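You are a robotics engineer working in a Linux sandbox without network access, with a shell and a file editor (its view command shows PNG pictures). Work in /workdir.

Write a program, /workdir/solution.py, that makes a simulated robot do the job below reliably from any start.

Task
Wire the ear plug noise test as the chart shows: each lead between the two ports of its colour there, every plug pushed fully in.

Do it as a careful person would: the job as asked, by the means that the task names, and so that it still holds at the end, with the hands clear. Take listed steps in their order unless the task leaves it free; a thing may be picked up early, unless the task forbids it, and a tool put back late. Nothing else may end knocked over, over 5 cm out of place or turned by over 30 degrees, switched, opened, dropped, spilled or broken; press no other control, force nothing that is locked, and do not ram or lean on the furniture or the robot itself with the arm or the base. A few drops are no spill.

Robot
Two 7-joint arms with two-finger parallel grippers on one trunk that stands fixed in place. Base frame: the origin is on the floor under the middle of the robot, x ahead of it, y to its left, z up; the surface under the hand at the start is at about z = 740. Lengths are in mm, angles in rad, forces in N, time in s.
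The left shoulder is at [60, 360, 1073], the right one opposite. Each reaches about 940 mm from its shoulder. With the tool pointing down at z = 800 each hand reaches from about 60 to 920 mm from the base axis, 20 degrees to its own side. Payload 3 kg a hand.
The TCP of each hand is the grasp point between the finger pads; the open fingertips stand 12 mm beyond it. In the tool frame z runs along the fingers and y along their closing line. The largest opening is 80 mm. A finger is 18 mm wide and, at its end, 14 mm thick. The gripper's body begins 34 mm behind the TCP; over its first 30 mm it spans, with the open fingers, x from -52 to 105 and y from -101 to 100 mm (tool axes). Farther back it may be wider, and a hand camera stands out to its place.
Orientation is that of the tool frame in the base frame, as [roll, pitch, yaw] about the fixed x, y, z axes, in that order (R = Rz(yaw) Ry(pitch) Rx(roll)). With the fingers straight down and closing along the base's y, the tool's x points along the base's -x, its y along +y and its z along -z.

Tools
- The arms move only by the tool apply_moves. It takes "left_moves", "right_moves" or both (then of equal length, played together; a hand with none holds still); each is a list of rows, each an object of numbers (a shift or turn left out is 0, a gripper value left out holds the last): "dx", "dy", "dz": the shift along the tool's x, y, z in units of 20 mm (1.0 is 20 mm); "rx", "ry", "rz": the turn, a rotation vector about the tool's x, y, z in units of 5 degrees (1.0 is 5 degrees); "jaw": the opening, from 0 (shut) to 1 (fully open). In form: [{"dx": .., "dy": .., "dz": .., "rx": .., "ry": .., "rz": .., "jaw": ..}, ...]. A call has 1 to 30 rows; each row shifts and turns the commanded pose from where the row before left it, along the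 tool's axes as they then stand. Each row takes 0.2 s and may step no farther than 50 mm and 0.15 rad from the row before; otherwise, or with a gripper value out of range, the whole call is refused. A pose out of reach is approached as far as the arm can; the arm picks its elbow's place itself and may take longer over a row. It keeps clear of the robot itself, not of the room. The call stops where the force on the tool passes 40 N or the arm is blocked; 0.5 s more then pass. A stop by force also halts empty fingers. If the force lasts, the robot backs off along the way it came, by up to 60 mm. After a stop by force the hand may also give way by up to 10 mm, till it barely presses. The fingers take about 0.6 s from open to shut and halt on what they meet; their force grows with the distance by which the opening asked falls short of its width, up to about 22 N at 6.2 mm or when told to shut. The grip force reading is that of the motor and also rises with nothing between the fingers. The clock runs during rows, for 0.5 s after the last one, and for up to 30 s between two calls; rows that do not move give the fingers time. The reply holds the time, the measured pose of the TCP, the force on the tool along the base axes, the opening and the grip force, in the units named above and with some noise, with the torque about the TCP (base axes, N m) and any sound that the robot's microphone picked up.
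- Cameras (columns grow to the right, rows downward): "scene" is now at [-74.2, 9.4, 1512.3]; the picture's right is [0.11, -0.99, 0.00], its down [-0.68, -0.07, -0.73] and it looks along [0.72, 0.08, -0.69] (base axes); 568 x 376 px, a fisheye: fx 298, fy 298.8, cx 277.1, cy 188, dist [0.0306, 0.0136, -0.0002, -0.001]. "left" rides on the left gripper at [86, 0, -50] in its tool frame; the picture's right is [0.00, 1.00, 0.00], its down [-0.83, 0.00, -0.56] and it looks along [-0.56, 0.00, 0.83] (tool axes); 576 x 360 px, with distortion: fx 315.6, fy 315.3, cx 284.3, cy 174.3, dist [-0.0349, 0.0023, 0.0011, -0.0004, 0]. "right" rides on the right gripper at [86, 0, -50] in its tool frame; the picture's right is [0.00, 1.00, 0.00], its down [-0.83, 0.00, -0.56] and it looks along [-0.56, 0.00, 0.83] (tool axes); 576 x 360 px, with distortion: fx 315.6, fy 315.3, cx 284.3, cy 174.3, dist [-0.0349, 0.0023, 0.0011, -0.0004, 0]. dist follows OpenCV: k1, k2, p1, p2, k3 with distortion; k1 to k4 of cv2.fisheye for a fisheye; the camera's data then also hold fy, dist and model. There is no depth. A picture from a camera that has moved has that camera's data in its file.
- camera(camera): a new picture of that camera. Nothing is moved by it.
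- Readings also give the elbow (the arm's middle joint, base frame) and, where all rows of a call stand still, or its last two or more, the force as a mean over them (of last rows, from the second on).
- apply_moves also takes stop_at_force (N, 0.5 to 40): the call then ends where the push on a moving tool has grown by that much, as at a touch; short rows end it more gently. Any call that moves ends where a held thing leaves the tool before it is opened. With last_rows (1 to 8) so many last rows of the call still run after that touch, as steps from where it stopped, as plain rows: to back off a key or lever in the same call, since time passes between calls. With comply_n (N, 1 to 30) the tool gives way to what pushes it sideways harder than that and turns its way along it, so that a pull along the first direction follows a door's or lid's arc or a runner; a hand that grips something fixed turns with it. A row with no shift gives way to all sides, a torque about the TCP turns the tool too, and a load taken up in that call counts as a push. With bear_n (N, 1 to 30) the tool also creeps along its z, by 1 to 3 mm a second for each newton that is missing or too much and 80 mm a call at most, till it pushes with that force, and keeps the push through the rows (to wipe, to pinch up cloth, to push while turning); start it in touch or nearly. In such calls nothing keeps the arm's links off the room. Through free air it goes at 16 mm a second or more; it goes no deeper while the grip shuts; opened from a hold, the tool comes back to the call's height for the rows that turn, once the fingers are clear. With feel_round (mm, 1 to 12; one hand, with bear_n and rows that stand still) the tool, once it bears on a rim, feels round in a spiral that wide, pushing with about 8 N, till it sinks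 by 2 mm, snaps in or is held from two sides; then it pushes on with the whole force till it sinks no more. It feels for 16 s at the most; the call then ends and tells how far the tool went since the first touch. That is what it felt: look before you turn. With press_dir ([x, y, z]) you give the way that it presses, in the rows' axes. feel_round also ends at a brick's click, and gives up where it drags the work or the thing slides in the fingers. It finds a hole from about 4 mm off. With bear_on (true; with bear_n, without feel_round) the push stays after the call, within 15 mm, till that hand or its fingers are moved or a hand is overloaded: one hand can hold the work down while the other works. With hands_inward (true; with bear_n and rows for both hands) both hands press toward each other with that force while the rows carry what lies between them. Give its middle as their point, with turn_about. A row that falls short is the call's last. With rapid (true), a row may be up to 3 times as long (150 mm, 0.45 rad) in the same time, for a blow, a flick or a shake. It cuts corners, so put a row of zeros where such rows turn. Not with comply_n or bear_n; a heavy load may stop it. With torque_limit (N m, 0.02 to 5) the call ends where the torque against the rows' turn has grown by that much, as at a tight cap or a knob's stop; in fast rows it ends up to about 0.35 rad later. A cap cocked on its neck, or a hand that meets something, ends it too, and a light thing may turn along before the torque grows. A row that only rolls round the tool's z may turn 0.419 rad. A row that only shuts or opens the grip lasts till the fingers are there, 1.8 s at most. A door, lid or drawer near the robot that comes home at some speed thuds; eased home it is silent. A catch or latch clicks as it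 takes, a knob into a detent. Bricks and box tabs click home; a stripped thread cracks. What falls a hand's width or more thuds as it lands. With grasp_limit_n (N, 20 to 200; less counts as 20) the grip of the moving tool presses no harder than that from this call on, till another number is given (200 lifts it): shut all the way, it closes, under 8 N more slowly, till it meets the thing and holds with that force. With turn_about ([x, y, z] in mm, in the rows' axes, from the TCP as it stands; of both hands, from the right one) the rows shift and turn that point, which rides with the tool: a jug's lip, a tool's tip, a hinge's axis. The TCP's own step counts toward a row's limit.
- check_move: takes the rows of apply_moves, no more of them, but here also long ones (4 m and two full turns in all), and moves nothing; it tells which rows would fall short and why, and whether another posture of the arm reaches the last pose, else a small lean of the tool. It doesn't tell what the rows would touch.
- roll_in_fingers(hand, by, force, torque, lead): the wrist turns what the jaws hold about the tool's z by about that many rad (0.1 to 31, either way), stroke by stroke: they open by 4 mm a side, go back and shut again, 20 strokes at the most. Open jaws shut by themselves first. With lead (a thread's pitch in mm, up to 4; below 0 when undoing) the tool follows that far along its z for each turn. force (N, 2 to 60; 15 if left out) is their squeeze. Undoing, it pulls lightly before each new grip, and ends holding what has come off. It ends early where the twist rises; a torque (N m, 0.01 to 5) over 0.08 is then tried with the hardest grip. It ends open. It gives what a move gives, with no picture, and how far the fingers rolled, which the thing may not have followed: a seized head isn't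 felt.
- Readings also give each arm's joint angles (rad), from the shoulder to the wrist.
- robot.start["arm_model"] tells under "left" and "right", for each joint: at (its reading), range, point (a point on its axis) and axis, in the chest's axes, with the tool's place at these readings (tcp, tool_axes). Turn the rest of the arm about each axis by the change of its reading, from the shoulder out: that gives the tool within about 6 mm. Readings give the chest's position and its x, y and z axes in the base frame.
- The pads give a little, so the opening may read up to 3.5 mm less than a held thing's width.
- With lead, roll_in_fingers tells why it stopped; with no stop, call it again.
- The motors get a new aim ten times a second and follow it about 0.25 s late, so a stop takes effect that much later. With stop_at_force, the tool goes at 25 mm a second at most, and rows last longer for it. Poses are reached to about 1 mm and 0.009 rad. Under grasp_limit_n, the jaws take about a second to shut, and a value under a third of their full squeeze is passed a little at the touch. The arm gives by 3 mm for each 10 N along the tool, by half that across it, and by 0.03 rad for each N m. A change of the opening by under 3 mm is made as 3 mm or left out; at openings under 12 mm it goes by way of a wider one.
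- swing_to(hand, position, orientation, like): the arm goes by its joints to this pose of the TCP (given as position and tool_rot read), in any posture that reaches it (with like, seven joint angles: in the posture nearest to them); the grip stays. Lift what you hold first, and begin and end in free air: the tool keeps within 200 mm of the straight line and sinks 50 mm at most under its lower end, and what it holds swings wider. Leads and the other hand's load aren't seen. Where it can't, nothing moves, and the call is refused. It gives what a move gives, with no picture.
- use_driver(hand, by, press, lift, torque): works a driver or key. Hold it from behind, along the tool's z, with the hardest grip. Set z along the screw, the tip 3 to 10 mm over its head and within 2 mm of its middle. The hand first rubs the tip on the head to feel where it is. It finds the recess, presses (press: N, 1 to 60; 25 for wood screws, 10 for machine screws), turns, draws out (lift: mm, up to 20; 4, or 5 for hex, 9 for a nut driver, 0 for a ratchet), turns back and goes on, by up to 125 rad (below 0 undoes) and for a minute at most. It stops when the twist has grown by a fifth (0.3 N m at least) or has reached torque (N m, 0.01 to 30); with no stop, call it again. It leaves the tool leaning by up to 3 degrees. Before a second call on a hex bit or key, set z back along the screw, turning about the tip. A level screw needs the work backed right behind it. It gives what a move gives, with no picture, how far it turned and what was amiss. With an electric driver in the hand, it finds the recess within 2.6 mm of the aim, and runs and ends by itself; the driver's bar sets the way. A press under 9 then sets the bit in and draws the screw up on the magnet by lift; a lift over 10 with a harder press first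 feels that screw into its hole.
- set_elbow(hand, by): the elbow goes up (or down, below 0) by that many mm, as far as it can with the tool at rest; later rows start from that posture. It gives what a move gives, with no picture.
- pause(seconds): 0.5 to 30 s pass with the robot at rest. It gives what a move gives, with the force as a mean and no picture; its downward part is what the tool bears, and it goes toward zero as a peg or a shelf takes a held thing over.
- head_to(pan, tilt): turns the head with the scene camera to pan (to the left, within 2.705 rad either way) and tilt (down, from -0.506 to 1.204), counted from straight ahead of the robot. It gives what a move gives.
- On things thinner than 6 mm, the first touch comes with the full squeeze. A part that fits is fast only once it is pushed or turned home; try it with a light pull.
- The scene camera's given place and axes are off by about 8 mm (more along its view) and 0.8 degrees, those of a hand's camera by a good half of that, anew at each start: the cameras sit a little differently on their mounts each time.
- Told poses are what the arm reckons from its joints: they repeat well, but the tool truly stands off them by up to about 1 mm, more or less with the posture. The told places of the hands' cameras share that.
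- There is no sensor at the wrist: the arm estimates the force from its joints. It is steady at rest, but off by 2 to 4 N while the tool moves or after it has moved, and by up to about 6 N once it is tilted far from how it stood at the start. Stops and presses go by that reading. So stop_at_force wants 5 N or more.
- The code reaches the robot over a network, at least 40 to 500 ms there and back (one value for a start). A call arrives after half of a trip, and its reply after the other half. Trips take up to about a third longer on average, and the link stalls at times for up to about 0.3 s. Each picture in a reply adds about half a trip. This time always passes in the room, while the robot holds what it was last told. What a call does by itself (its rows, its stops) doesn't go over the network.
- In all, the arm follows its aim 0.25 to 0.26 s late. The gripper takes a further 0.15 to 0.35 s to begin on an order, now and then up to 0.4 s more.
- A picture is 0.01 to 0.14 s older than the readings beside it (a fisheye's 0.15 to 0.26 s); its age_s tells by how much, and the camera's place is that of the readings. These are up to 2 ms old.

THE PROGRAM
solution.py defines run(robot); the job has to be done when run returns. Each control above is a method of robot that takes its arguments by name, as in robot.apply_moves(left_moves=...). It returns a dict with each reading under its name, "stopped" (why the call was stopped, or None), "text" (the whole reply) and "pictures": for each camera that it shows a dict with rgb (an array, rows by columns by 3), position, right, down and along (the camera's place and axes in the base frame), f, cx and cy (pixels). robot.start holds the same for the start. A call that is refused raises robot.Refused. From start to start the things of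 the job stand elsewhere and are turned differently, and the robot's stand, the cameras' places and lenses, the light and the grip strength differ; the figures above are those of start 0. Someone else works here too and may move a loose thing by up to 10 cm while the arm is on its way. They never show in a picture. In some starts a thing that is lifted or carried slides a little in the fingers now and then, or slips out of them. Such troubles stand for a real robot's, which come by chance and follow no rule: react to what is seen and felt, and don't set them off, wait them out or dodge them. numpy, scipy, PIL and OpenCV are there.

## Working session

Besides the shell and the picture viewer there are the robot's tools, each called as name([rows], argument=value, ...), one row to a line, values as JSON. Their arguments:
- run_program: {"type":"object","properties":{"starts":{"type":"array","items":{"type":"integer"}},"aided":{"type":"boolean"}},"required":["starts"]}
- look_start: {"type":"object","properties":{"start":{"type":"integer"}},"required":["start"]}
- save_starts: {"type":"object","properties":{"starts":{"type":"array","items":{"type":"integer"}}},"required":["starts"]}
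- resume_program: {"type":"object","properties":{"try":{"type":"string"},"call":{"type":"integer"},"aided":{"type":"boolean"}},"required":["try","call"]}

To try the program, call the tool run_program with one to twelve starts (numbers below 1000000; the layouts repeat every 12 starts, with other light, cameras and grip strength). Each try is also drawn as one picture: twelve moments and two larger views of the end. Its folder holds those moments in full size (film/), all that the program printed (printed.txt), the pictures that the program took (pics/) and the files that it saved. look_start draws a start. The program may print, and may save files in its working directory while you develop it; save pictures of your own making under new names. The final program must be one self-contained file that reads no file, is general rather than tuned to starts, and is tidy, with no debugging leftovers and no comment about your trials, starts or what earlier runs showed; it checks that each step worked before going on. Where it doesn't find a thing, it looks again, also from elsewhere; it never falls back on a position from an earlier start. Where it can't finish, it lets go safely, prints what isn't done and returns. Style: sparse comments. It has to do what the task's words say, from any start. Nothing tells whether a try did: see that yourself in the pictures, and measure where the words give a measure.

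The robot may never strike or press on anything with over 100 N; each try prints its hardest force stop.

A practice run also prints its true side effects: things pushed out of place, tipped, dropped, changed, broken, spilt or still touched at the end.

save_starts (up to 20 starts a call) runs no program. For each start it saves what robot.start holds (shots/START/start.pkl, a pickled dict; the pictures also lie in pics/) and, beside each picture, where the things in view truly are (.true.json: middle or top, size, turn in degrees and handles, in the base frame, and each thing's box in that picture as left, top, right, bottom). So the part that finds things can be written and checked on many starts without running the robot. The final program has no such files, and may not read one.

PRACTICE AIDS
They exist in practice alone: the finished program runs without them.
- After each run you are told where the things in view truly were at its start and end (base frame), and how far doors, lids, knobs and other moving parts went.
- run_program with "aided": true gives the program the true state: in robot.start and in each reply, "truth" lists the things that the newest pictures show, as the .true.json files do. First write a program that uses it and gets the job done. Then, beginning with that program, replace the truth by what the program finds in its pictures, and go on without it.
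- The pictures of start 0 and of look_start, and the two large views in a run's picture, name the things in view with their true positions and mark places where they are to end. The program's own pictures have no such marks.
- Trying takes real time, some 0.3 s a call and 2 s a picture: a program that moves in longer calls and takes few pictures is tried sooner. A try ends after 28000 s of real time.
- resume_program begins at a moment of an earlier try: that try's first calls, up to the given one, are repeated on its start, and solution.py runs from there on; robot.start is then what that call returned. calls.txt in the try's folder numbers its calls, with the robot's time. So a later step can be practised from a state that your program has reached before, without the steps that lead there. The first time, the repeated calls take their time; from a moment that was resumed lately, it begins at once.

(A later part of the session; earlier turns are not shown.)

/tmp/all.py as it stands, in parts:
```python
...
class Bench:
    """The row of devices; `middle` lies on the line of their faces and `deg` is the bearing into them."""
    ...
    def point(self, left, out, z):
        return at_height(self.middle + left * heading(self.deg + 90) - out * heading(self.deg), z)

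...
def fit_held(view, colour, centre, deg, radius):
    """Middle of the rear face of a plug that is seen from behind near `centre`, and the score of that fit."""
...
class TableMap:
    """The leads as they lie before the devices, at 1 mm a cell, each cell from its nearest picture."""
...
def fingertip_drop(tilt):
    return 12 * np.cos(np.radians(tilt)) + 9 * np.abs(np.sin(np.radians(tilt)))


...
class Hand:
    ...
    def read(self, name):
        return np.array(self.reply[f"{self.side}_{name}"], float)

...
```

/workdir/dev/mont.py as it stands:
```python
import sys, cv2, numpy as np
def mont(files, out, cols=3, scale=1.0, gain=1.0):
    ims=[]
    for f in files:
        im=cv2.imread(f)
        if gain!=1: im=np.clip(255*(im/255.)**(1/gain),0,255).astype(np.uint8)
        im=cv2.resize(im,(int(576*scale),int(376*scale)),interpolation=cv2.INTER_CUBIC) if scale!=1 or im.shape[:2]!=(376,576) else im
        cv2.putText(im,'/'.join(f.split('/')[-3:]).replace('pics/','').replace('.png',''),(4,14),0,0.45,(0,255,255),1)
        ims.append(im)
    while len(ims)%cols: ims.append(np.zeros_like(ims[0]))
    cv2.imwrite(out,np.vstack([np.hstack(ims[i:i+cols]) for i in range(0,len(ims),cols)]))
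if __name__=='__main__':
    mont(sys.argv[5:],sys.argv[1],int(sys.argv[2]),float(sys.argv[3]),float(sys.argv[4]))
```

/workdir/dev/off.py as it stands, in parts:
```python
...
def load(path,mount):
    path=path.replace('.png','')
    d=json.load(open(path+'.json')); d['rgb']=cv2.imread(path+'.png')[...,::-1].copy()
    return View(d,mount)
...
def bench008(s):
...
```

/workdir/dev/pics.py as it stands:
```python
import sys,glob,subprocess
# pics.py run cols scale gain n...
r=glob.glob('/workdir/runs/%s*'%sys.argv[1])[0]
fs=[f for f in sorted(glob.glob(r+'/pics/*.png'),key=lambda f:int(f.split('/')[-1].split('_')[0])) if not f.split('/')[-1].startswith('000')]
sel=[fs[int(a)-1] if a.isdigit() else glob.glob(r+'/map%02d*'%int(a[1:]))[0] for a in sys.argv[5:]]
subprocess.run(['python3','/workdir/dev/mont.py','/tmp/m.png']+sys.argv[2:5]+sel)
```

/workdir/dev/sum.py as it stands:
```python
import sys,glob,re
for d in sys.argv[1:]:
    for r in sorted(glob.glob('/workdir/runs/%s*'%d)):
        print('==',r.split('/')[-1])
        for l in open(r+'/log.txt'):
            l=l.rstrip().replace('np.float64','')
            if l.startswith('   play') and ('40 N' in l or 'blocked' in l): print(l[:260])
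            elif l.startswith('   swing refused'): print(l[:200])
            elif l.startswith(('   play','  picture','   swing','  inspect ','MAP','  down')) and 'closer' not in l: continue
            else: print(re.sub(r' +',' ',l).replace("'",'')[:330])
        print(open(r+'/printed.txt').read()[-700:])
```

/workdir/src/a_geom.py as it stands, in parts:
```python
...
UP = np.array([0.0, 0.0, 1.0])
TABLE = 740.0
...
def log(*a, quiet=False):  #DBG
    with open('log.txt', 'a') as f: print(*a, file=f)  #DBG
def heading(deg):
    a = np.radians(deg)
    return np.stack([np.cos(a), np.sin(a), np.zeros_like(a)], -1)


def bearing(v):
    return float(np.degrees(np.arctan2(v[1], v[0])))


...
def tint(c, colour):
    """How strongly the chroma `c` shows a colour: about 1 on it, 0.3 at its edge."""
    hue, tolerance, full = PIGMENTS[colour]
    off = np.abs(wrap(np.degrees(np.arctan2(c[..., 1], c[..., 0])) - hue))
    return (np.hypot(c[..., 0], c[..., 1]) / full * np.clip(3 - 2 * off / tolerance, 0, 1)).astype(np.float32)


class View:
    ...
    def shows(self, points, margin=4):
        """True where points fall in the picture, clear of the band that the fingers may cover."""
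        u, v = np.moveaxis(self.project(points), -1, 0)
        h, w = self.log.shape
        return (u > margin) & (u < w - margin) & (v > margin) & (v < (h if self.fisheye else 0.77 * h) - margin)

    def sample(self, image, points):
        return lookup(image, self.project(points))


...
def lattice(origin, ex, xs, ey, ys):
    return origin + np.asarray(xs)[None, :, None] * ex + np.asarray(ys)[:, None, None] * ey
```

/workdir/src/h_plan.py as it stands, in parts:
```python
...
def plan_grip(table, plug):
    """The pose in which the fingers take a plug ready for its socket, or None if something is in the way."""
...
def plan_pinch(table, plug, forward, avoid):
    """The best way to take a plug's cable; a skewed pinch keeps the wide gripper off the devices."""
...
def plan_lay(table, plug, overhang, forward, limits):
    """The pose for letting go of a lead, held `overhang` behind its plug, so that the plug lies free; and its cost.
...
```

View /tmp/m.png

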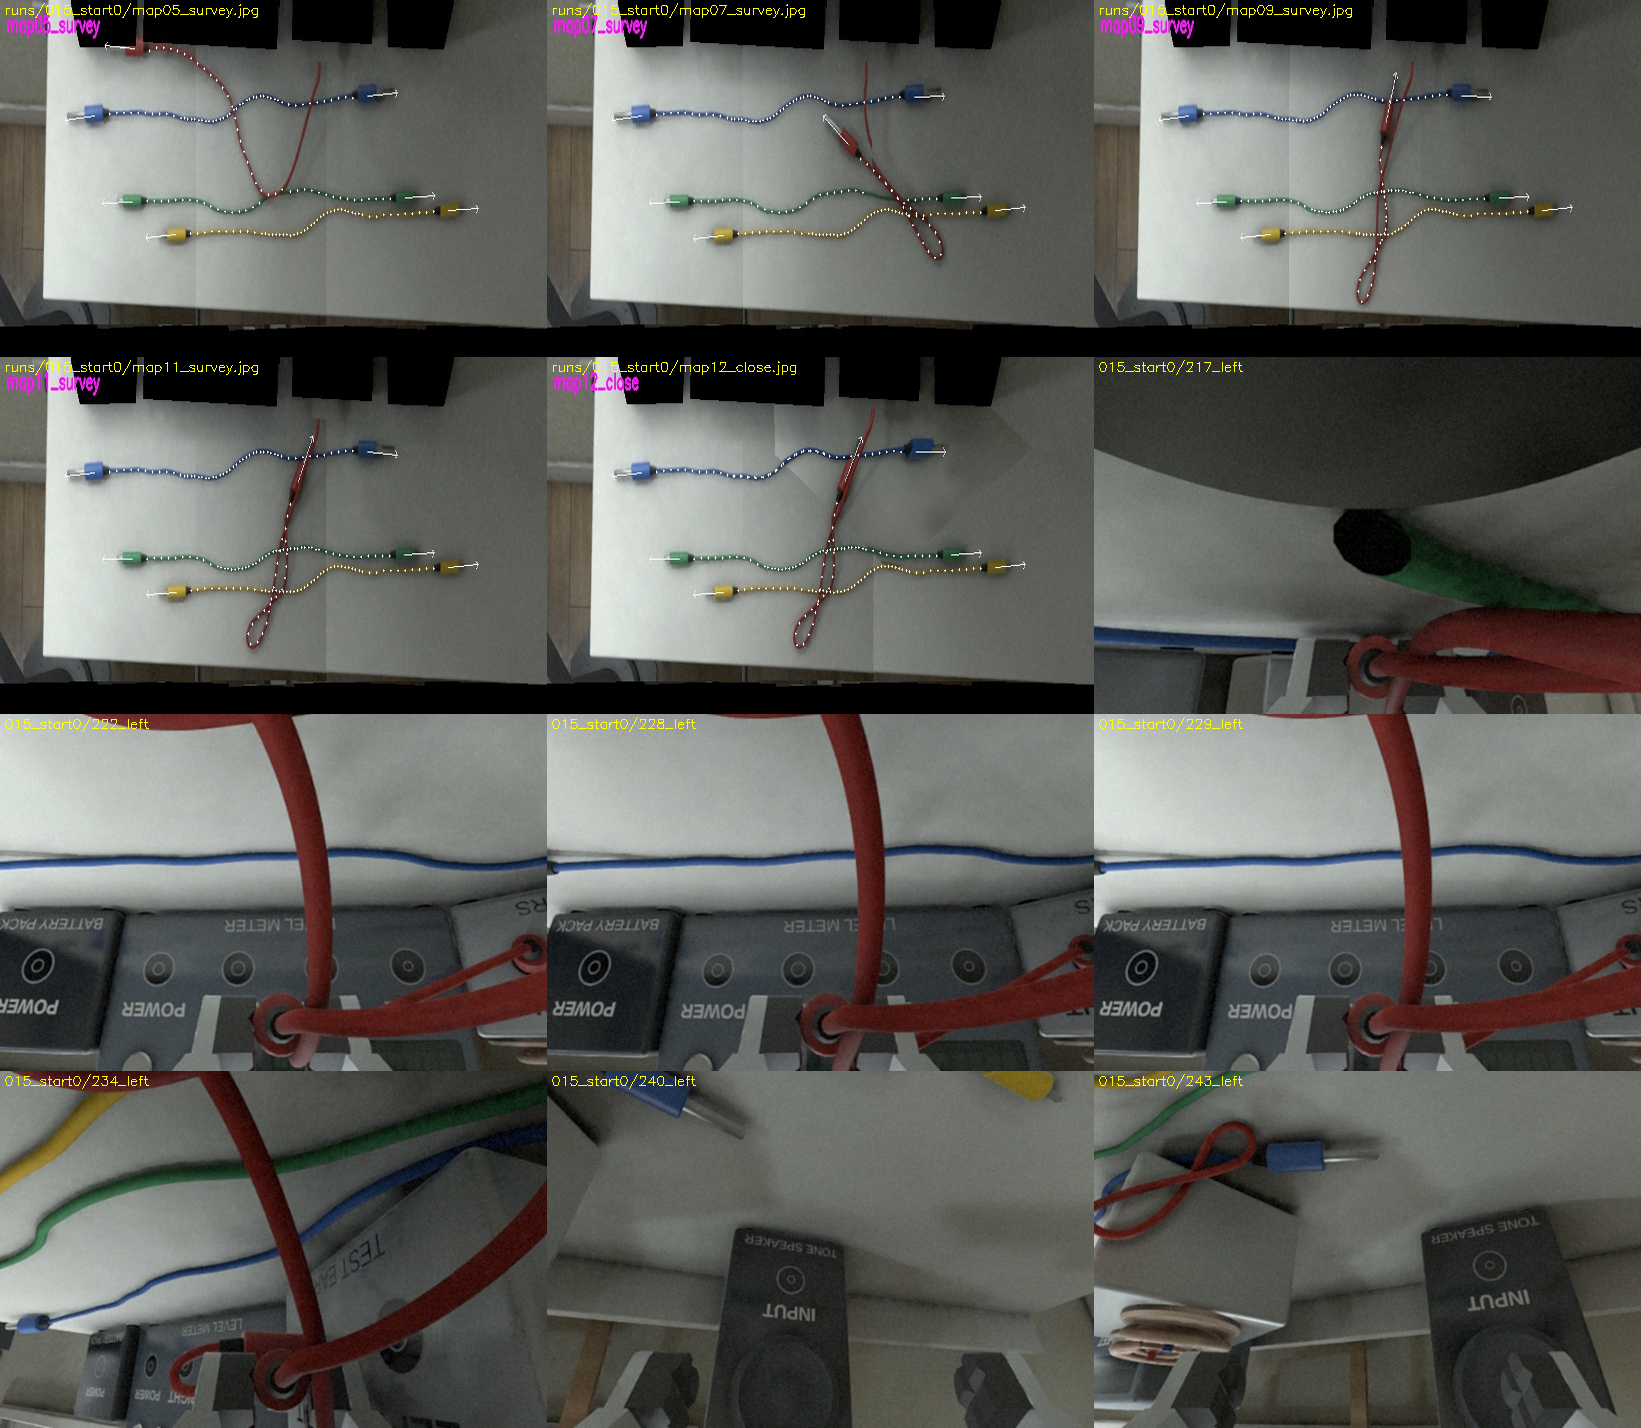

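```bash
cd /workdir && python3 dev/sum.py 015_start5 | cut -c1-260 | awk '!s[$0]++' | head -75; grep -n "SETBACK" -B7 runs/015_start5/log.txt | head -42 | cut -c1-150; grep -n "swing" runs/015_start5/log.txt | head -4
```

```text
== 015_start5
sockets [2, 4, 5, 8, 5, 6, 6, 2] mount [-2.40448, 1.06162, -6.25156, 0.00567, 0.01149, -0.00571]
 speaker [848.9 284.6 780.4] -45.6
 test ears [740. 189.9 780.4] -49.2
 battery pack [454.6 -84.4 780.4] -40.1
 level meter [599.5 43.8 780.4] -45.0
options [(red, 182, 110, 47, (6.4, Pinch)), (red, -277, 88, -133, (6.9, Pinch)), (yellow, 287, 155, 37, (8.5, Pose)), (yellow, -171, 162, -133, (8.5, Pose)), (green, 157, 215, 49, (9.8, Pose)), (green, -300, 171, -129, (9.8, Pose)), (blue, -221, 55, -137, (5.3
 lay blue at (-41, 127, -86)
 pinch -150.0 56.0 deg -73 tilt 24 open 57 over 48 fwd True cost 4.3
options [(red, 182, 110, 47, (6.3, Pinch)), (red, -277, 88, -134, (6.2, Pinch)), (yellow, 287, 155, 37, (14.5, Pose)), (yellow, -170, 162, -133, (15.8, Pinch)), (green, 157, 214, 49, (15.8, Pose)), (green, -300, 171, -129, (15.8, Pose)), (blue, -47, 130, -62, 
 grip blue [523. 170.7 754.9] -63 -> level meter LEFT
 held [ 0.2 -0.4 0.9] 0.66
 ring off left -0.16 up -0.02 like 0.99 score 1.00
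 poke 0 depth 7.3 side 0.2 up -0.6
 push [ 1.9 -0. 0.2] snap F [-11.4 -0.8 2.3]
SETBACK the hand did not get to where it was sent
options [(red, 182, 110, 47, (12.2, Pinch)), (red, -277, 88, -134, (12.3, Pinch)), (yellow, 287, 155, 37, (14.5, Pose)), (yellow, -171, 162, -133, (14.5, Pose)), (green, 157, 214, 49, (15.8, Pose)), (green, -300, 171, -129, (15.8, Pose)), (blue, 168, 57, -32, 
 grip blue [724.4 263.2 754.9] -33 -> test ears LEFT
 held [-0.8 -0.3 1.6] 0.74
 ring off left -0.02 up -0.12 like 0.98 score 1.00
 poke 0 depth 4.1 side 0.3 up 0.9
 push [-2.2 0. -1.5] None F [-15.9 -4.5 3. ]
 push [ 1.6 -0. -1.5] snap F [-11.4 -2.3 -1.7]
options [(red, 182, 110, 48, (6.6, Pinch)), (red, -277, 88, -134, (6.3, Pinch)), (yellow, 288, 155, 36, (8.5, Pose)), (yellow, -170, 162, -133, (8.5, Pose)), (green, 157, 214, 49, (9.8, Pose)), (green, -301, 171, -129, (11.1, Pinch))]
 lay red at (-148, 102, -80)
 pinch -237.0 88.0 deg -111 tilt 16 open 25 over 16 fwd True cost 2.0
options [(red, -151, 101, -60, (-3.1, Pose)), (red, 179, 100, 32, (-1.3, Pinch)), (yellow, 288, 155, 36, (14.4, Pose)), (yellow, -170, 162, -134, (14.4, Pose)), (green, 157, 214, 49, (15.8, Pose)), (green, -300, 171, -129, (15.8, Pose))]
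 grip red [466.6 76.6 754.9] -58 -> level meter RIGHT
 held [-3.4 -0.2 2.6] 0.81
 ring off left 0.08 up 0.32 like 0.44 score 0.44
 held [-2.8 0.1 2.9] 0.78
 ring off left 0.16 up 0.13 like 0.97 score 1.00
 poke 0 depth 2.6 side -0.2 up -0.0
 poke 1.8 depth 3.0 side -0.3 up -0.6
 poke -1.8 depth 2.6 side -0.1 up -0.4
 poke 3.6 depth 7.4 side 0.4 up 0.3
 push [ 1.5 -0.1 -1.8] snap F [-9.1 1. 5.2]
options [(red, 183, 101, 24, (-4.1, Pose)), (yellow, 287, 155, 37, (14.5, Pose)), (yellow, -170, 162, -134, (14.5, Pose)), (green, 157, 214, 49, (9.8, Pose)), (green, -301, 170, -129, (9.8, Pose))]
SETBACK the fingers have no room at the red lead
options [(red, 183, 101, 24, (-3.2, Pose)), (yellow, 288, 155, 36, (14.5, Pose)), (yellow, -170, 162, -133, (14.5, Pose)), (green, 157, 214, 49, (9.8, Pose)), (green, -301, 171, -129, (9.8, Pose))]
options [(red, 183, 101, 24, (-2.2, Pose)), (yellow, 287, 155, 37, (14.5, Pose)), (yellow, -170, 162, -133, (14.5, Pose)), (green, 157, 214, 49, (9.8, Pose)), (green, -301, 170, -129, (9.8, Pose))]
options [(red, 183, 101, 23, (-1.1, Pose)), (yellow, 288, 155, 37, (14.5, Pose)), (yellow, -171, 162, -133, (14.5, Pose)), (green, 157, 214, 49, (9.8, Pose)), (green, -300, 171, -129, (9.8, Pose))]
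options [(red, 183, 101, 24, (-0.2, Pose)), (yellow, 288, 156, 36, (14.5, Pose)), (yellow, -170, 162, -134, (14.5, Pose)), (green, 157, 214, 49, (9.8, Pose)), (green, -300, 171, -129, (9.8, Pose))]
options [(red, 183, 101, 24, (0.9, Pose)), (yellow, 287, 155, 36, (14.5, Pose)), (yellow, -170, 162, -134, (14.5, Pose)), (green, 157, 214, 49, (9.8, Pose)), (green, -300, 170, -130, (11.1, Pinch))]
options [(red, 183, 101, 23, (1.9, Pose)), (yellow, 288, 155, 36, (14.5, Pose)), (yellow, -171, 162, -134, (14.5, Pose)), (green, 157, 214, 49, (9.8, Pose)), (green, -300, 171, -129, (11.1, Pinch))]
options [(red, 183, 101, 24, (2.8, Pose)), (yellow, 287, 155, 36, (14.5, Pose)), (yellow, -170, 162, -132, (14.5, Pose)), (green, 157, 214, 49, (9.8, Pose)), (green, -300, 170, -129, (11.1, Pinch))]
options [(red, 183, 101, 24, (3.9, Pose)), (yellow, 287, 155, 36, (14.5, Pose)), (yellow, -171, 162, -133, (14.5, Pose)), (green, 157, 214, 49, (9.8, Pose)), (green, -301, 170, -129, (9.8, Pose))]
options [(red, 183, 101, 23, (4.9, Pose)), (yellow, 287, 155, 36, (14.5, Pose)), (yellow, -171, 162, -133, (14.5, Pose)), (green, 157, 214, 49, (9.8, Pose)), (green, -301, 171, -129, (9.8, Pose))]
options [(red, 183, 101, 23, (5.8, Pose)), (yellow, 288, 155, 37, (14.5, Pose)), (yellow, -171, 162, -133, (14.5, Pose)), (green, 157, 214, 48, (9.8, Pose)), (green, -300, 171, -129, (9.8, Pose))]
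options [(red, 183, 101, 24, (6.8, Pose)), (yellow, 288, 155, 37, (14.5, Pose)), (yellow, -170, 162, -133, (14.5, Pose)), (green, 157, 214, 49, (9.8, Pose)), (green, -301, 170, -130, (11.1, Pinch))]
options [(red, 183, 101, 23, (7.8, Pose)), (yellow, 288, 155, 37, (14.5, Pose)), (yellow, -171, 162, -133, (14.5, Pose)), (green, 157, 214, 49, (9.8, Pose)), (green, -301, 171, -129, (9.8, Pose))]
options [(red, 183, 101, 23, (8.9, Pose)), (yellow, 288, 155, 38, (14.5, Pose)), (yellow, -170, 162, -133, (14.5, Pose)), (green, 157, 214, 49, (9.8, Pose)), (green, -300, 170, -129, (9.8, Pose))]
options [(red, 183, 101, 24, (9.8, Pose)), (yellow, 287, 155, 38, (14.5, Pose)), (yellow, -170, 162, -132, (14.5, Pose)), (green, -301, 171, -129, (9.8, Pose)), (green, 157, 214, 49, (9.8, Pose))]
 lay green at (-260, 166, -106)
 pinch -261.0 175.0 deg -128 tilt 8 open 15 over 16 fwd True cost 0.9
options [(red, 183, 101, 24, (21.8, Pose)), (yellow, 288, 155, 37, (14.5, Pose)), (yellow, -170, 162, -134, (14.5, Pose)), (green, -259, 167, -102, (-0.5, Pose)), (green, 170, 210, 42, (-0.5, Pose))]
 grip green [351.9 49.5 754.9] -101 -> battery pack POWER
 held [-4. -1.2 1.7] 0.62
 ring off left 0.02 up 0.23 like 0.97 score 0.80
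 poke 0 depth 2.4 side -0.5 up 0.7
 poke 1.8 depth 4.4 side -0.2 up -0.1
 push [ 0.8 0.3 -1.2] None F [-10.7 -1.3 0.3]
 push [ 3.4 0.4 -1.1] snap F [-9. -0.8 -1.2]
options [(red, 183, 101, 24, (21.8, Pose)), (yellow, 288, 155, 38, (14.5, Pose)), (yellow, -171, 162, -134), (green, 81, 219, 45, (-2.4, Pose))]
 grip green [550.7 304.8 754.9] 46 -> level meter POWER
 held [ 1.4 -0.2 1. ] 0.74
 held [0.2 0.1 1.3] 0.72
 ring off left 0.06 up 0.30 like 0.98 score 1.00
 poke 0 depth 3.4 side 0.7 up -0.1
 push [ 0.3 -0.2 -0.8] snap F [-10.3 1.8 0.5]
options [(red, 183, 102, 23, (21.9, Pose)), (yellow, 287, 155, 36, (14.5, Pose)), (yellow, -171, 161, -133, (15.7, Pinch))]
 grip yellow [742.6 403.9 754.9] 37 -> speaker INPUT
 held [-2. -0.2 1.2] 0.67
 ring off left -0.09 up -0.28 like 0.78 score 0.45
 poke 0 depth 5.4 side -0.1 up 0.1
99-   play 1 {} [600.4  80.2 786.8] F [-1.5  1.9  0.3] op 26.4 q [ 0.1  0.7  0.5  1.9  2.1 -0.2 -2.5]  
100-   play 7 {} [569.9 110.5 856.1] F [-0.6  0.3 -0.6] op 26.4 q [-0.2  0.6  0.8  2.   2.1 -0.2 -2.5]  
101-   play 1 {} [567.2 112.5 857.9] F [-1.   0.6  0.2] op 26.4 q [-0.2  0.6  0.8  2.1  2.1 -0.3 -2.5]  
102-  picture 29 left
103-   play 6 {} [502.9  96.9 911.7] F [ 0.6  0.3 -0.5] op 26.4 q [ 0.1  0.5  0.5  1.9  2.8 -0.6 -3.2]  
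104-   play 7 {} [502.1  96.8 912.4] F [0.9 0.7 0. ] op 26.4 q [ 0.1  0.5  0.5  1.9  2.9 -0.6 -3.2]  
105-   play 7 {} [501.   97.7 913.5] F [ 0.7  0.4 -0.1] op 26.4 q [ 0.1  0.4  0.5  1.9  2.9 -0.6 -3.2]  
106:SETBACK the hand did not get to where it was sent
107-  picture 30 left
108-   play 2 {} [500.3  97.8 919.1] F [-0.3  0.9  0.6] op 26.4 q [ 0.1  0.4  0.5  1.9  2.9 -0.6 -3.2]  
109-   play 2 {} [500.2  98.1 921.2] F [-0.8  0.7  0.4] op 26.4 q [ 0.1  0.4  0.6  1.9  2.9 -0.6 -3.2]  
110-   play 2 {} [499.3  98.  923.7] F [-0.5  0.3  0.1] op 26.4 q [ 0.1  0.4  0.6  1.9  2.9 -0.6 -3.2]  
111-   play 4 {} [497.2  97.7 924.6] F [-0.4  0.4  0.4] op 26.4 q [ 0.1  0.4  0.6  1.9  2.9 -0.6 -3.2]  
112-   play 7 {} [496.   98.6 925.8] F [-0.1  0.4  0.4] op 26.4 q [ 0.1  0.4  0.6  1.9  2.9 -0.6 -3.2]  
113-   play 7 {} [495.1  98.3 926.8] F [0.  0.2 0.5] op 26.4 q [ 0.1  0.4  0.6  1.9  2.9 -0.6 -3.2]  
114:SETBACK the hand did not get to where it was sent
115-  picture 31 left
116-   play 2 {} [494.   98.8 930.5] F [0.  0.3 0. ] op 26.4 q [ 0.1  0.4  0.6  1.9  2.9 -0.6 -3.2]  
117-   play 2 {} [493.8  98.7 933. ] F [-0.3  1.4 -1. ] op 26.4 q [ 0.   0.4  0.6  1.9  2.9 -0.6 -3.2]  
118-   play 2 {} [493.8  98.6 934.4] F [-0.3  1.2 -0.8] op 26.4 q [ 0.   0.4  0.6  1.9  2.9 -0.6 -3.2]  
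119-   play 4 {} [491.6  98.5 935.7] F [-0.2  0.7 -1.1] op 26.4 q [ 0.   0.4  0.6  2.   2.9 -0.6 -3.2]  
120-   play 7 {} [490.9  98.6 937.2] F [-0.1  0.4 -1.3] op 26.4 q [ 0.   0.4  0.6  2.   2.9 -0.6 -3.2]  
121-   play 7 {} [489.6  99.7 938. ] F [ 0.4  0.3 -1. ] op 26.4 q [ 0.   0.4  0.6  2.   2.9 -0.6 -3.2]  
122:SETBACK the hand did not get to where it was sent
123-  picture 32 left
124-   play 2 {} [489.2  99.7 946. ] F [-0.3  0.3 -0.2] op 26.4 q [-0.   0.3  0.6  2.   2.9 -0.6 -3.2]  
125-   play 2 {} [489.2  99.6 947.3] F [-0.2  0.2  0.3] op 26.4 q [-0.   0.3  0.6  2.   2.9 -0.6 -3.2]  
126-   play 2 {} [489.  100.5 948.1] F [-0.5  0.2  0.1] op 26.4 q [-0.   0.3  0.6  2.   2.9 -0.6 -3.2]  
127-   play 4 {} [489.  100.4 947.9] F [-0.5  0.3  0.1] op 26.4 q [-0.   0.3  0.6  2.   2.9 -0.6 -3.2]  
128-   play 7 {} [488.1 100.4 949.1] F [-0.7  0.   0.1] op 26.4 q [-0.   0.3  0.6  2.   2.9 -0.6 -3.2]  
129-   play 6 {} [486.9 100.3 950.2] F [-0.4  0.2 -0.3] op 26.4 q [-0.   0.3  0.6  2.   2.9 -0.6 -3.2]  
130:SETBACK the hand did not get to where it was sent
131-  picture 33 left
132-   play 2 {} [486.6 101.  951.7] F [-0.3  0.1 -0.4] op 26.4 q [-0.   0.3  0.7  2.   2.9 -0.6 -3.2]  
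133-   play 2 {} [486.2 100.8 953. ] F [ 0.   0.7 -0.6] op 26.4 q [-0.   0.3  0.7  2.   2.9 -0.6 -3.2]  
134-   play 2 {} [486.  100.8 954.2] F [ 0.2  0.8 -0.6] op 26.4 q [-0.1  0.3  0.7  2.   2.9 -0.6 -3.2]  
135-   play 4 {} [484.2 100.7 954.5] F [ 0.4  1.1 -0.4] op 26.4 q [-0.1  0.3  0.7  2.   2.9 -0.6 -3.2]  
136-   play 6 {} [483.4 100.4 955.9] F [ 0.3  1.2 -0.5] op 26.4 q [-0.1  0.3  0.7  2.   2.9 -0.6 -3.2]  
137-   play 6 {} [482.7 100.9 957.2] F [0.  0.5 0.2] op 26.4 q [-0.1  0.3  0.7  2.   2.9 -0.6 -3.1]  
138:SETBACK the hand did not get to where it was sent
139-  picture 34 left
140-   play 2 {} [482.4 101.  958.6] F [-0.5  0.1  0.3] op 26.4 q [-0.1  0.3  0.7  2.   2.9 -0.6 -3.2]  
4:   swing [ 0.5  0.4 -0.8] [-0.1 -0.1 -0.1] q [ 0.1  0.3 -0.1  1.7 -0.1  1.2 -0.7] 
6:   swing [-0.4 -0.7  0.6] [ 0.1 -0.1 -0. ] q [ 0.3 -0.   0.   2.2 -0.1  1.2 -0.4] 
8:   swing [-0.4 -0.5 -0.1] [0.1 0.1 0.1] q [ 0.7 -0.2  0.   2.4  0.   1.2 -0. ] 
10:   swing [-0.1  0.9  0.2] [-0.   0.2  0.1] q [ 0.7 -0.3  0.1  2.5  0.   1.2 -0. ] 
```

```bash
cd /workdir && cat > dev/t9.py <<'EOF'
exec(open('dev/off.py').read())
for run in sys.argv[1:]:
    r=glob.glob('runs/%s*'%run)[0]; L=open(r+'/log.txt').read()
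    mount=np.array(eval(re.findall(r'mount (\[.*\])',L)[0]))
    fs=[f for f in sorted(glob.glob(r+'/pics/*.png'),key=lambda f:int(f.split('/')[-1].split('_')[0])) if not f.split('/')[-1].startswith('000')]
    for part in L.split('\n  grip ')[1:]:
        colour=part.split()[0]; rad=7.5 if colour in('red','blue') else 6
        n=int(re.findall(r'picture (\d+)',part)[0]); v=load(fs[n-1],mount)
        A=v.told_axes; y=A[:,0]; deg=bearing(np.cross(y,UP)); z=0.56*-A[:,1]+0.83*A[:,2]; z/=np.linalg.norm(z); x=np.cross(y,z); tcp=v.told-86*x+50*z
        g=tcp-3*heading(deg)-(fingertip_drop(31)-rad)*UP
        c,s=fit_held(v,colour,g,deg,rad); o=c-g
        print(n,colour,'grip: ax %.1f lat %.2f up %.2f sc %.2f z %.2f |'%(o@heading(deg),o@heading(deg+90),o[2],s,c[2]-rad),re.findall(r'down: off (.*)',part)[0],re.findall(r'held (.*)',part.split('MAP')[0]))
EOF
python3 dev/t9.py 015_start5 015_start0; python3 dev/pics.py 015_start5 3 0.95 1.3 m3 m5 m7 m9 m11 m12
```

```text
27 blue grip: ax 0.4 lat 0.72 up 0.70 sc 0.64 z 740.94 | [ 0.1 -0.1  0.1] ['[ 0.2 -0.4  0.9] 0.66']
45 blue grip: ax 4.6 lat 0.84 up 2.10 sc 0.53 z 741.97 | [ 0.3  0.1 -0.1] ['[-0.8 -0.3  1.6] 0.74']
57 red grip: ax 2.0 lat 0.60 up 2.70 sc 0.69 z 742.87 | [ 0.5 -0.2 -0. ] ['[-3.4 -0.2  2.6] 0.81', '[-2.8  0.1  2.9] 0.78']
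140 green grip: ax 2.6 lat 0.54 up 0.70 sc 0.69 z 740.89 | [ 0.2  0.  -0. ] ['[-4.  -1.2  1.7] 0.62']
147 green grip: ax -1.8 lat 0.48 up 1.30 sc 0.80 z 741.89 | [-0.5 -0.4  0.2] ['[ 1.4 -0.2  1. ] 0.74', '[0.2 0.1 1.3] 0.72']
155 yellow grip: ax -1.6 lat 0.54 up 1.10 sc 0.79 z 741.62 | [ 0.2 -0.5 -0. ] ['[-2.  -0.2  1.2] 0.67']
21 red grip: ax -0.8 lat -0.24 up -0.10 sc 0.61 z 740.44 | [ 0.1 -0.2  0.3] ['[-0.4  0.7 -0.1] 0.60']
43 red grip: ax -0.8 lat -0.60 up 1.40 sc 0.54 z 741.89 | [-0.6  0.2  0.2] ['[1.2 0.2 1.9] 0.53', '[-0.4  0.2  1.3] 0.47', '[ 0.8 -0.5  1.6] 0.50']
```

View /tmp/m.png

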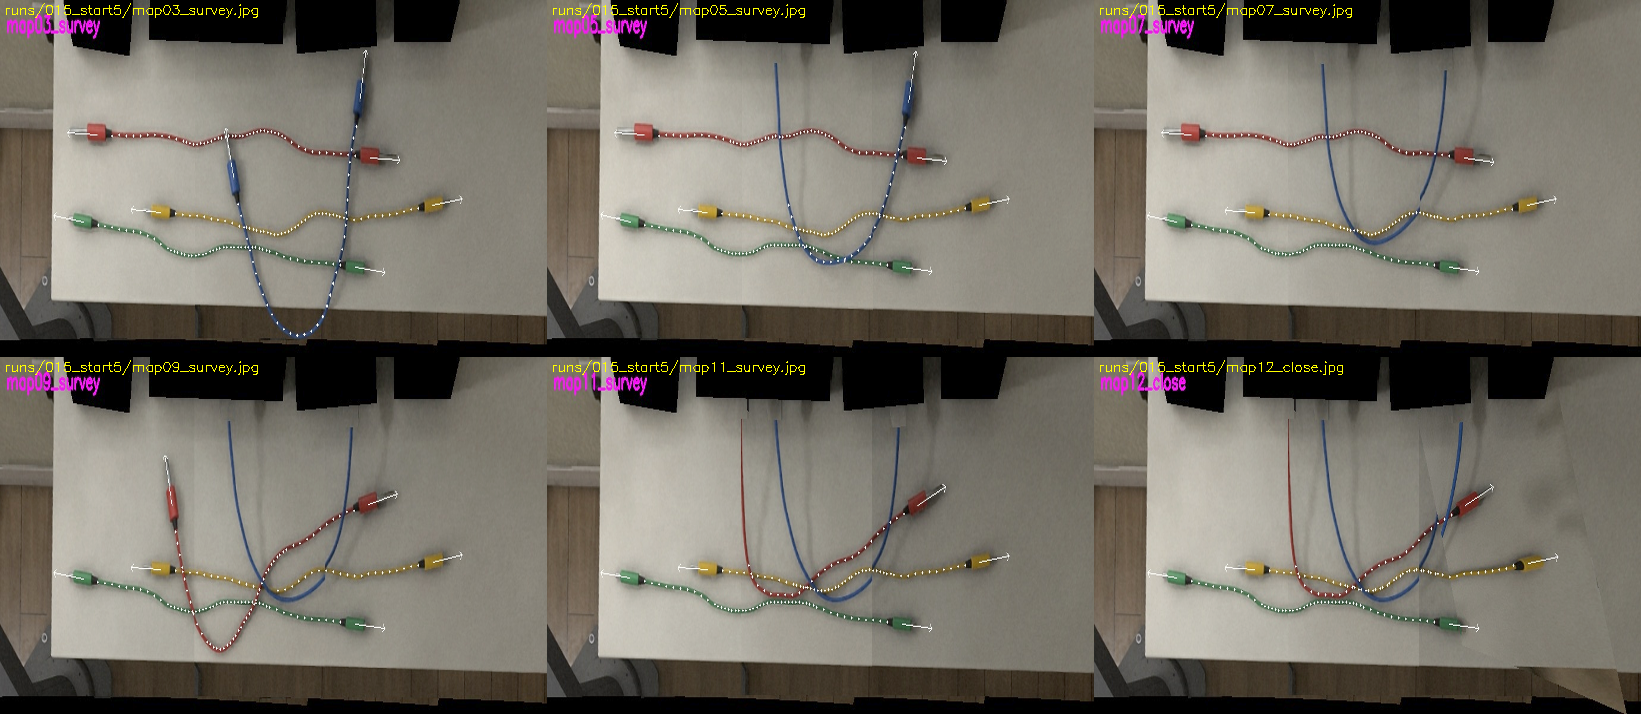

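```bash
cd /workdir && cat >> dev/off.py <<'EOF'
def runpics(run):
    r=glob.glob('/workdir/runs/%s*'%run)[0]; L=open(r+'/log.txt').read()
    mount=np.array(eval(re.findall(r'mount (\[.*\])',L)[0]))
    fs=[f for f in sorted(glob.glob(r+'/pics/*.png'),key=lambda f:int(f.split('/')[-1].split('_')[0])) if not f.split('/')[-1].startswith('000')]
    return r,L,mount,fs
def state(run,n,filled=None):
    """bench and views of map number n"""
    r,L,mount,fs=runpics(run)
    st=pickle.load(open(glob.glob(r+'/map%02d*.pkl'%n)[0],'rb'))
    b=Bench(st['middle'],st['deg'])
    for d,(f,deg) in zip(b.devices,st['devices']): d.face,d.deg=f,deg
    for s,(c,f,h) in zip(b.sockets,st['sockets']): s.colour,s.filled,s.home=c,f,h
    return b,[load(fs[i-1],mount) for i in st['views']],st
EOF
cat > dev/t10.py <<'EOF'
exec(open('dev/off.py').read())
r,L,mount,fs=runpics('015_start5')
b=bench008(5)
for d,(f,deg) in zip(b.devices,(([848.9,284.6,780.3],-45.6),([740.1,190,780.1],-49.2),([599.5,43.7,780.3],-45),([454.6,-84.2,780.4],-40.1))): d.face=np.array(f); d.deg=deg
n=int(re.findall(r'picture (\d+)',L.split('MAP map12')[0])[-1])
V=[load(fs[i-1],mount) for i in range(n-3,n+1)]
def prof(V,colour,lo,hi):
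    res=[]
    for out in range(50,230,15):
        P=lattice(b.point(0,out,TABLE),heading(b.deg+90),np.arange(lo,hi,.5),UP,np.arange(0,60,1.))
        T=[np.where(v.shows(P),np.clip(tint(v.sample(v.chroma,P),colour),0,.8),np.nan) for v in V]
        S=np.nanmean(T,0)*(np.isfinite(T).sum(0)>=2); S=np.nan_to_num(S); i,j=np.unravel_index(S.argmax(),S.shape)
        res.append('%d:(%d z%d %.1f)'%(out,lo+j*.5,i,S.max()))
    print(colour,*res)
import warnings; warnings.simplefilter('ignore')
prof(V,'blue',80,200); prof(V,'blue',-80,30); prof(V,'red',-130,-40)
n=int(re.findall(r'picture (\d+)',L.split('MAP map79')[0])[-1]); print(n,len(fs))
V=[load(fs[i-1],mount) for i in range(n-2,n+1)]
prof(V,'green',-330,-215); prof(V,'green',-205,-100); prof(V,'yellow',180,300)
n=int(re.findall(r'picture (\d+)',L.split('MAP map12')[0])[-1])
V=[load(fs[i-1],mount) for i in range(n-3,n+1)]
for k in (1,4,5): b.sockets[k].filled=True
M=TableMap(V,b); p=[p for p in M.plugs if p.colour=='red'][0]; print(len(p.cable),plan_grip(M,p))
lim=(np.array([-315,-25]),np.array([300,225]))
for fw in (True,False):
    pi=plan_pinch(M,p,fw,[]); print(pi)
    if pi: print(plan_lay(M,p,pi.overhang,fw,lim))
EOF
python3 dev/t10.py
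```

```text
blue 50:(157 z39 0.8) 65:(156 z38 0.8) 80:(153 z36 0.8) 95:(150 z32 0.8) 110:(146 z28 0.8) 125:(140 z23 0.8) 140:(132 z20 0.8) 155:(121 z20 0.7) 170:(106 z22 0.8) 185:(81 z21 0.8) 200:(80 z59 0.1) 215:(150 z58 0.1)
blue 50:(-49 z38 0.8) 65:(-47 z38 0.8) 80:(-44 z37 0.8) 95:(-42 z33 0.8) 110:(-38 z30 0.8) 125:(-32 z27 0.8) 140:(-26 z23 0.8) 155:(-16 z16 0.8) 170:(-3 z12 0.8) 185:(17 z5 0.7) 200:(4 z59 0.3) 215:(-74 z5 0.0)
red 50:(-104 z37 0.7) 65:(-104 z35 0.7) 80:(-104 z33 0.7) 95:(-104 z29 0.7) 110:(-104 z25 0.7) 125:(-104 z22 0.7) 140:(-103 z18 0.7) 155:(-100 z15 0.7) 170:(-93 z8 0.8) 185:(-69 z5 0.7) 200:(-72 z11 0.0) 215:(-49 z7 0.0)
172 172
green 50:(-273 z39 0.8) 65:(-276 z36 0.8) 80:(-277 z34 0.8) 95:(-279 z31 0.8) 110:(-281 z26 0.8) 125:(-284 z23 0.8) 140:(-287 z20 0.8) 155:(-291 z15 0.8) 170:(-290 z11 0.8) 185:(-285 z9 0.8) 200:(-226 z0 0.8) 215:(-223 z25 0.0)
green 50:(-156 z38 0.8) 65:(-155 z34 0.8) 80:(-154 z31 0.8) 95:(-154 z26 0.8) 110:(-156 z23 0.8) 125:(-159 z18 0.8) 140:(-165 z14 0.8) 155:(-172 z11 0.7) 170:(-183 z8 0.8) 185:(-195 z4 0.8) 200:(-205 z52 0.4) 215:(-121 z42 0.0)
yellow 50:(266 z37 0.7) 65:(259 z34 0.7) 80:(244 z28 0.7) 95:(224 z24 0.7) 110:(198 z25 0.7) 125:(180 z59 0.4) 140:(207 z43 0.0) 155:(202 z41 0.0) 170:(180 z20 0.0) 185:(190 z42 0.0) 200:(214 z20 0.0) 215:(201 z27 0.0)
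75 None
None
None
```

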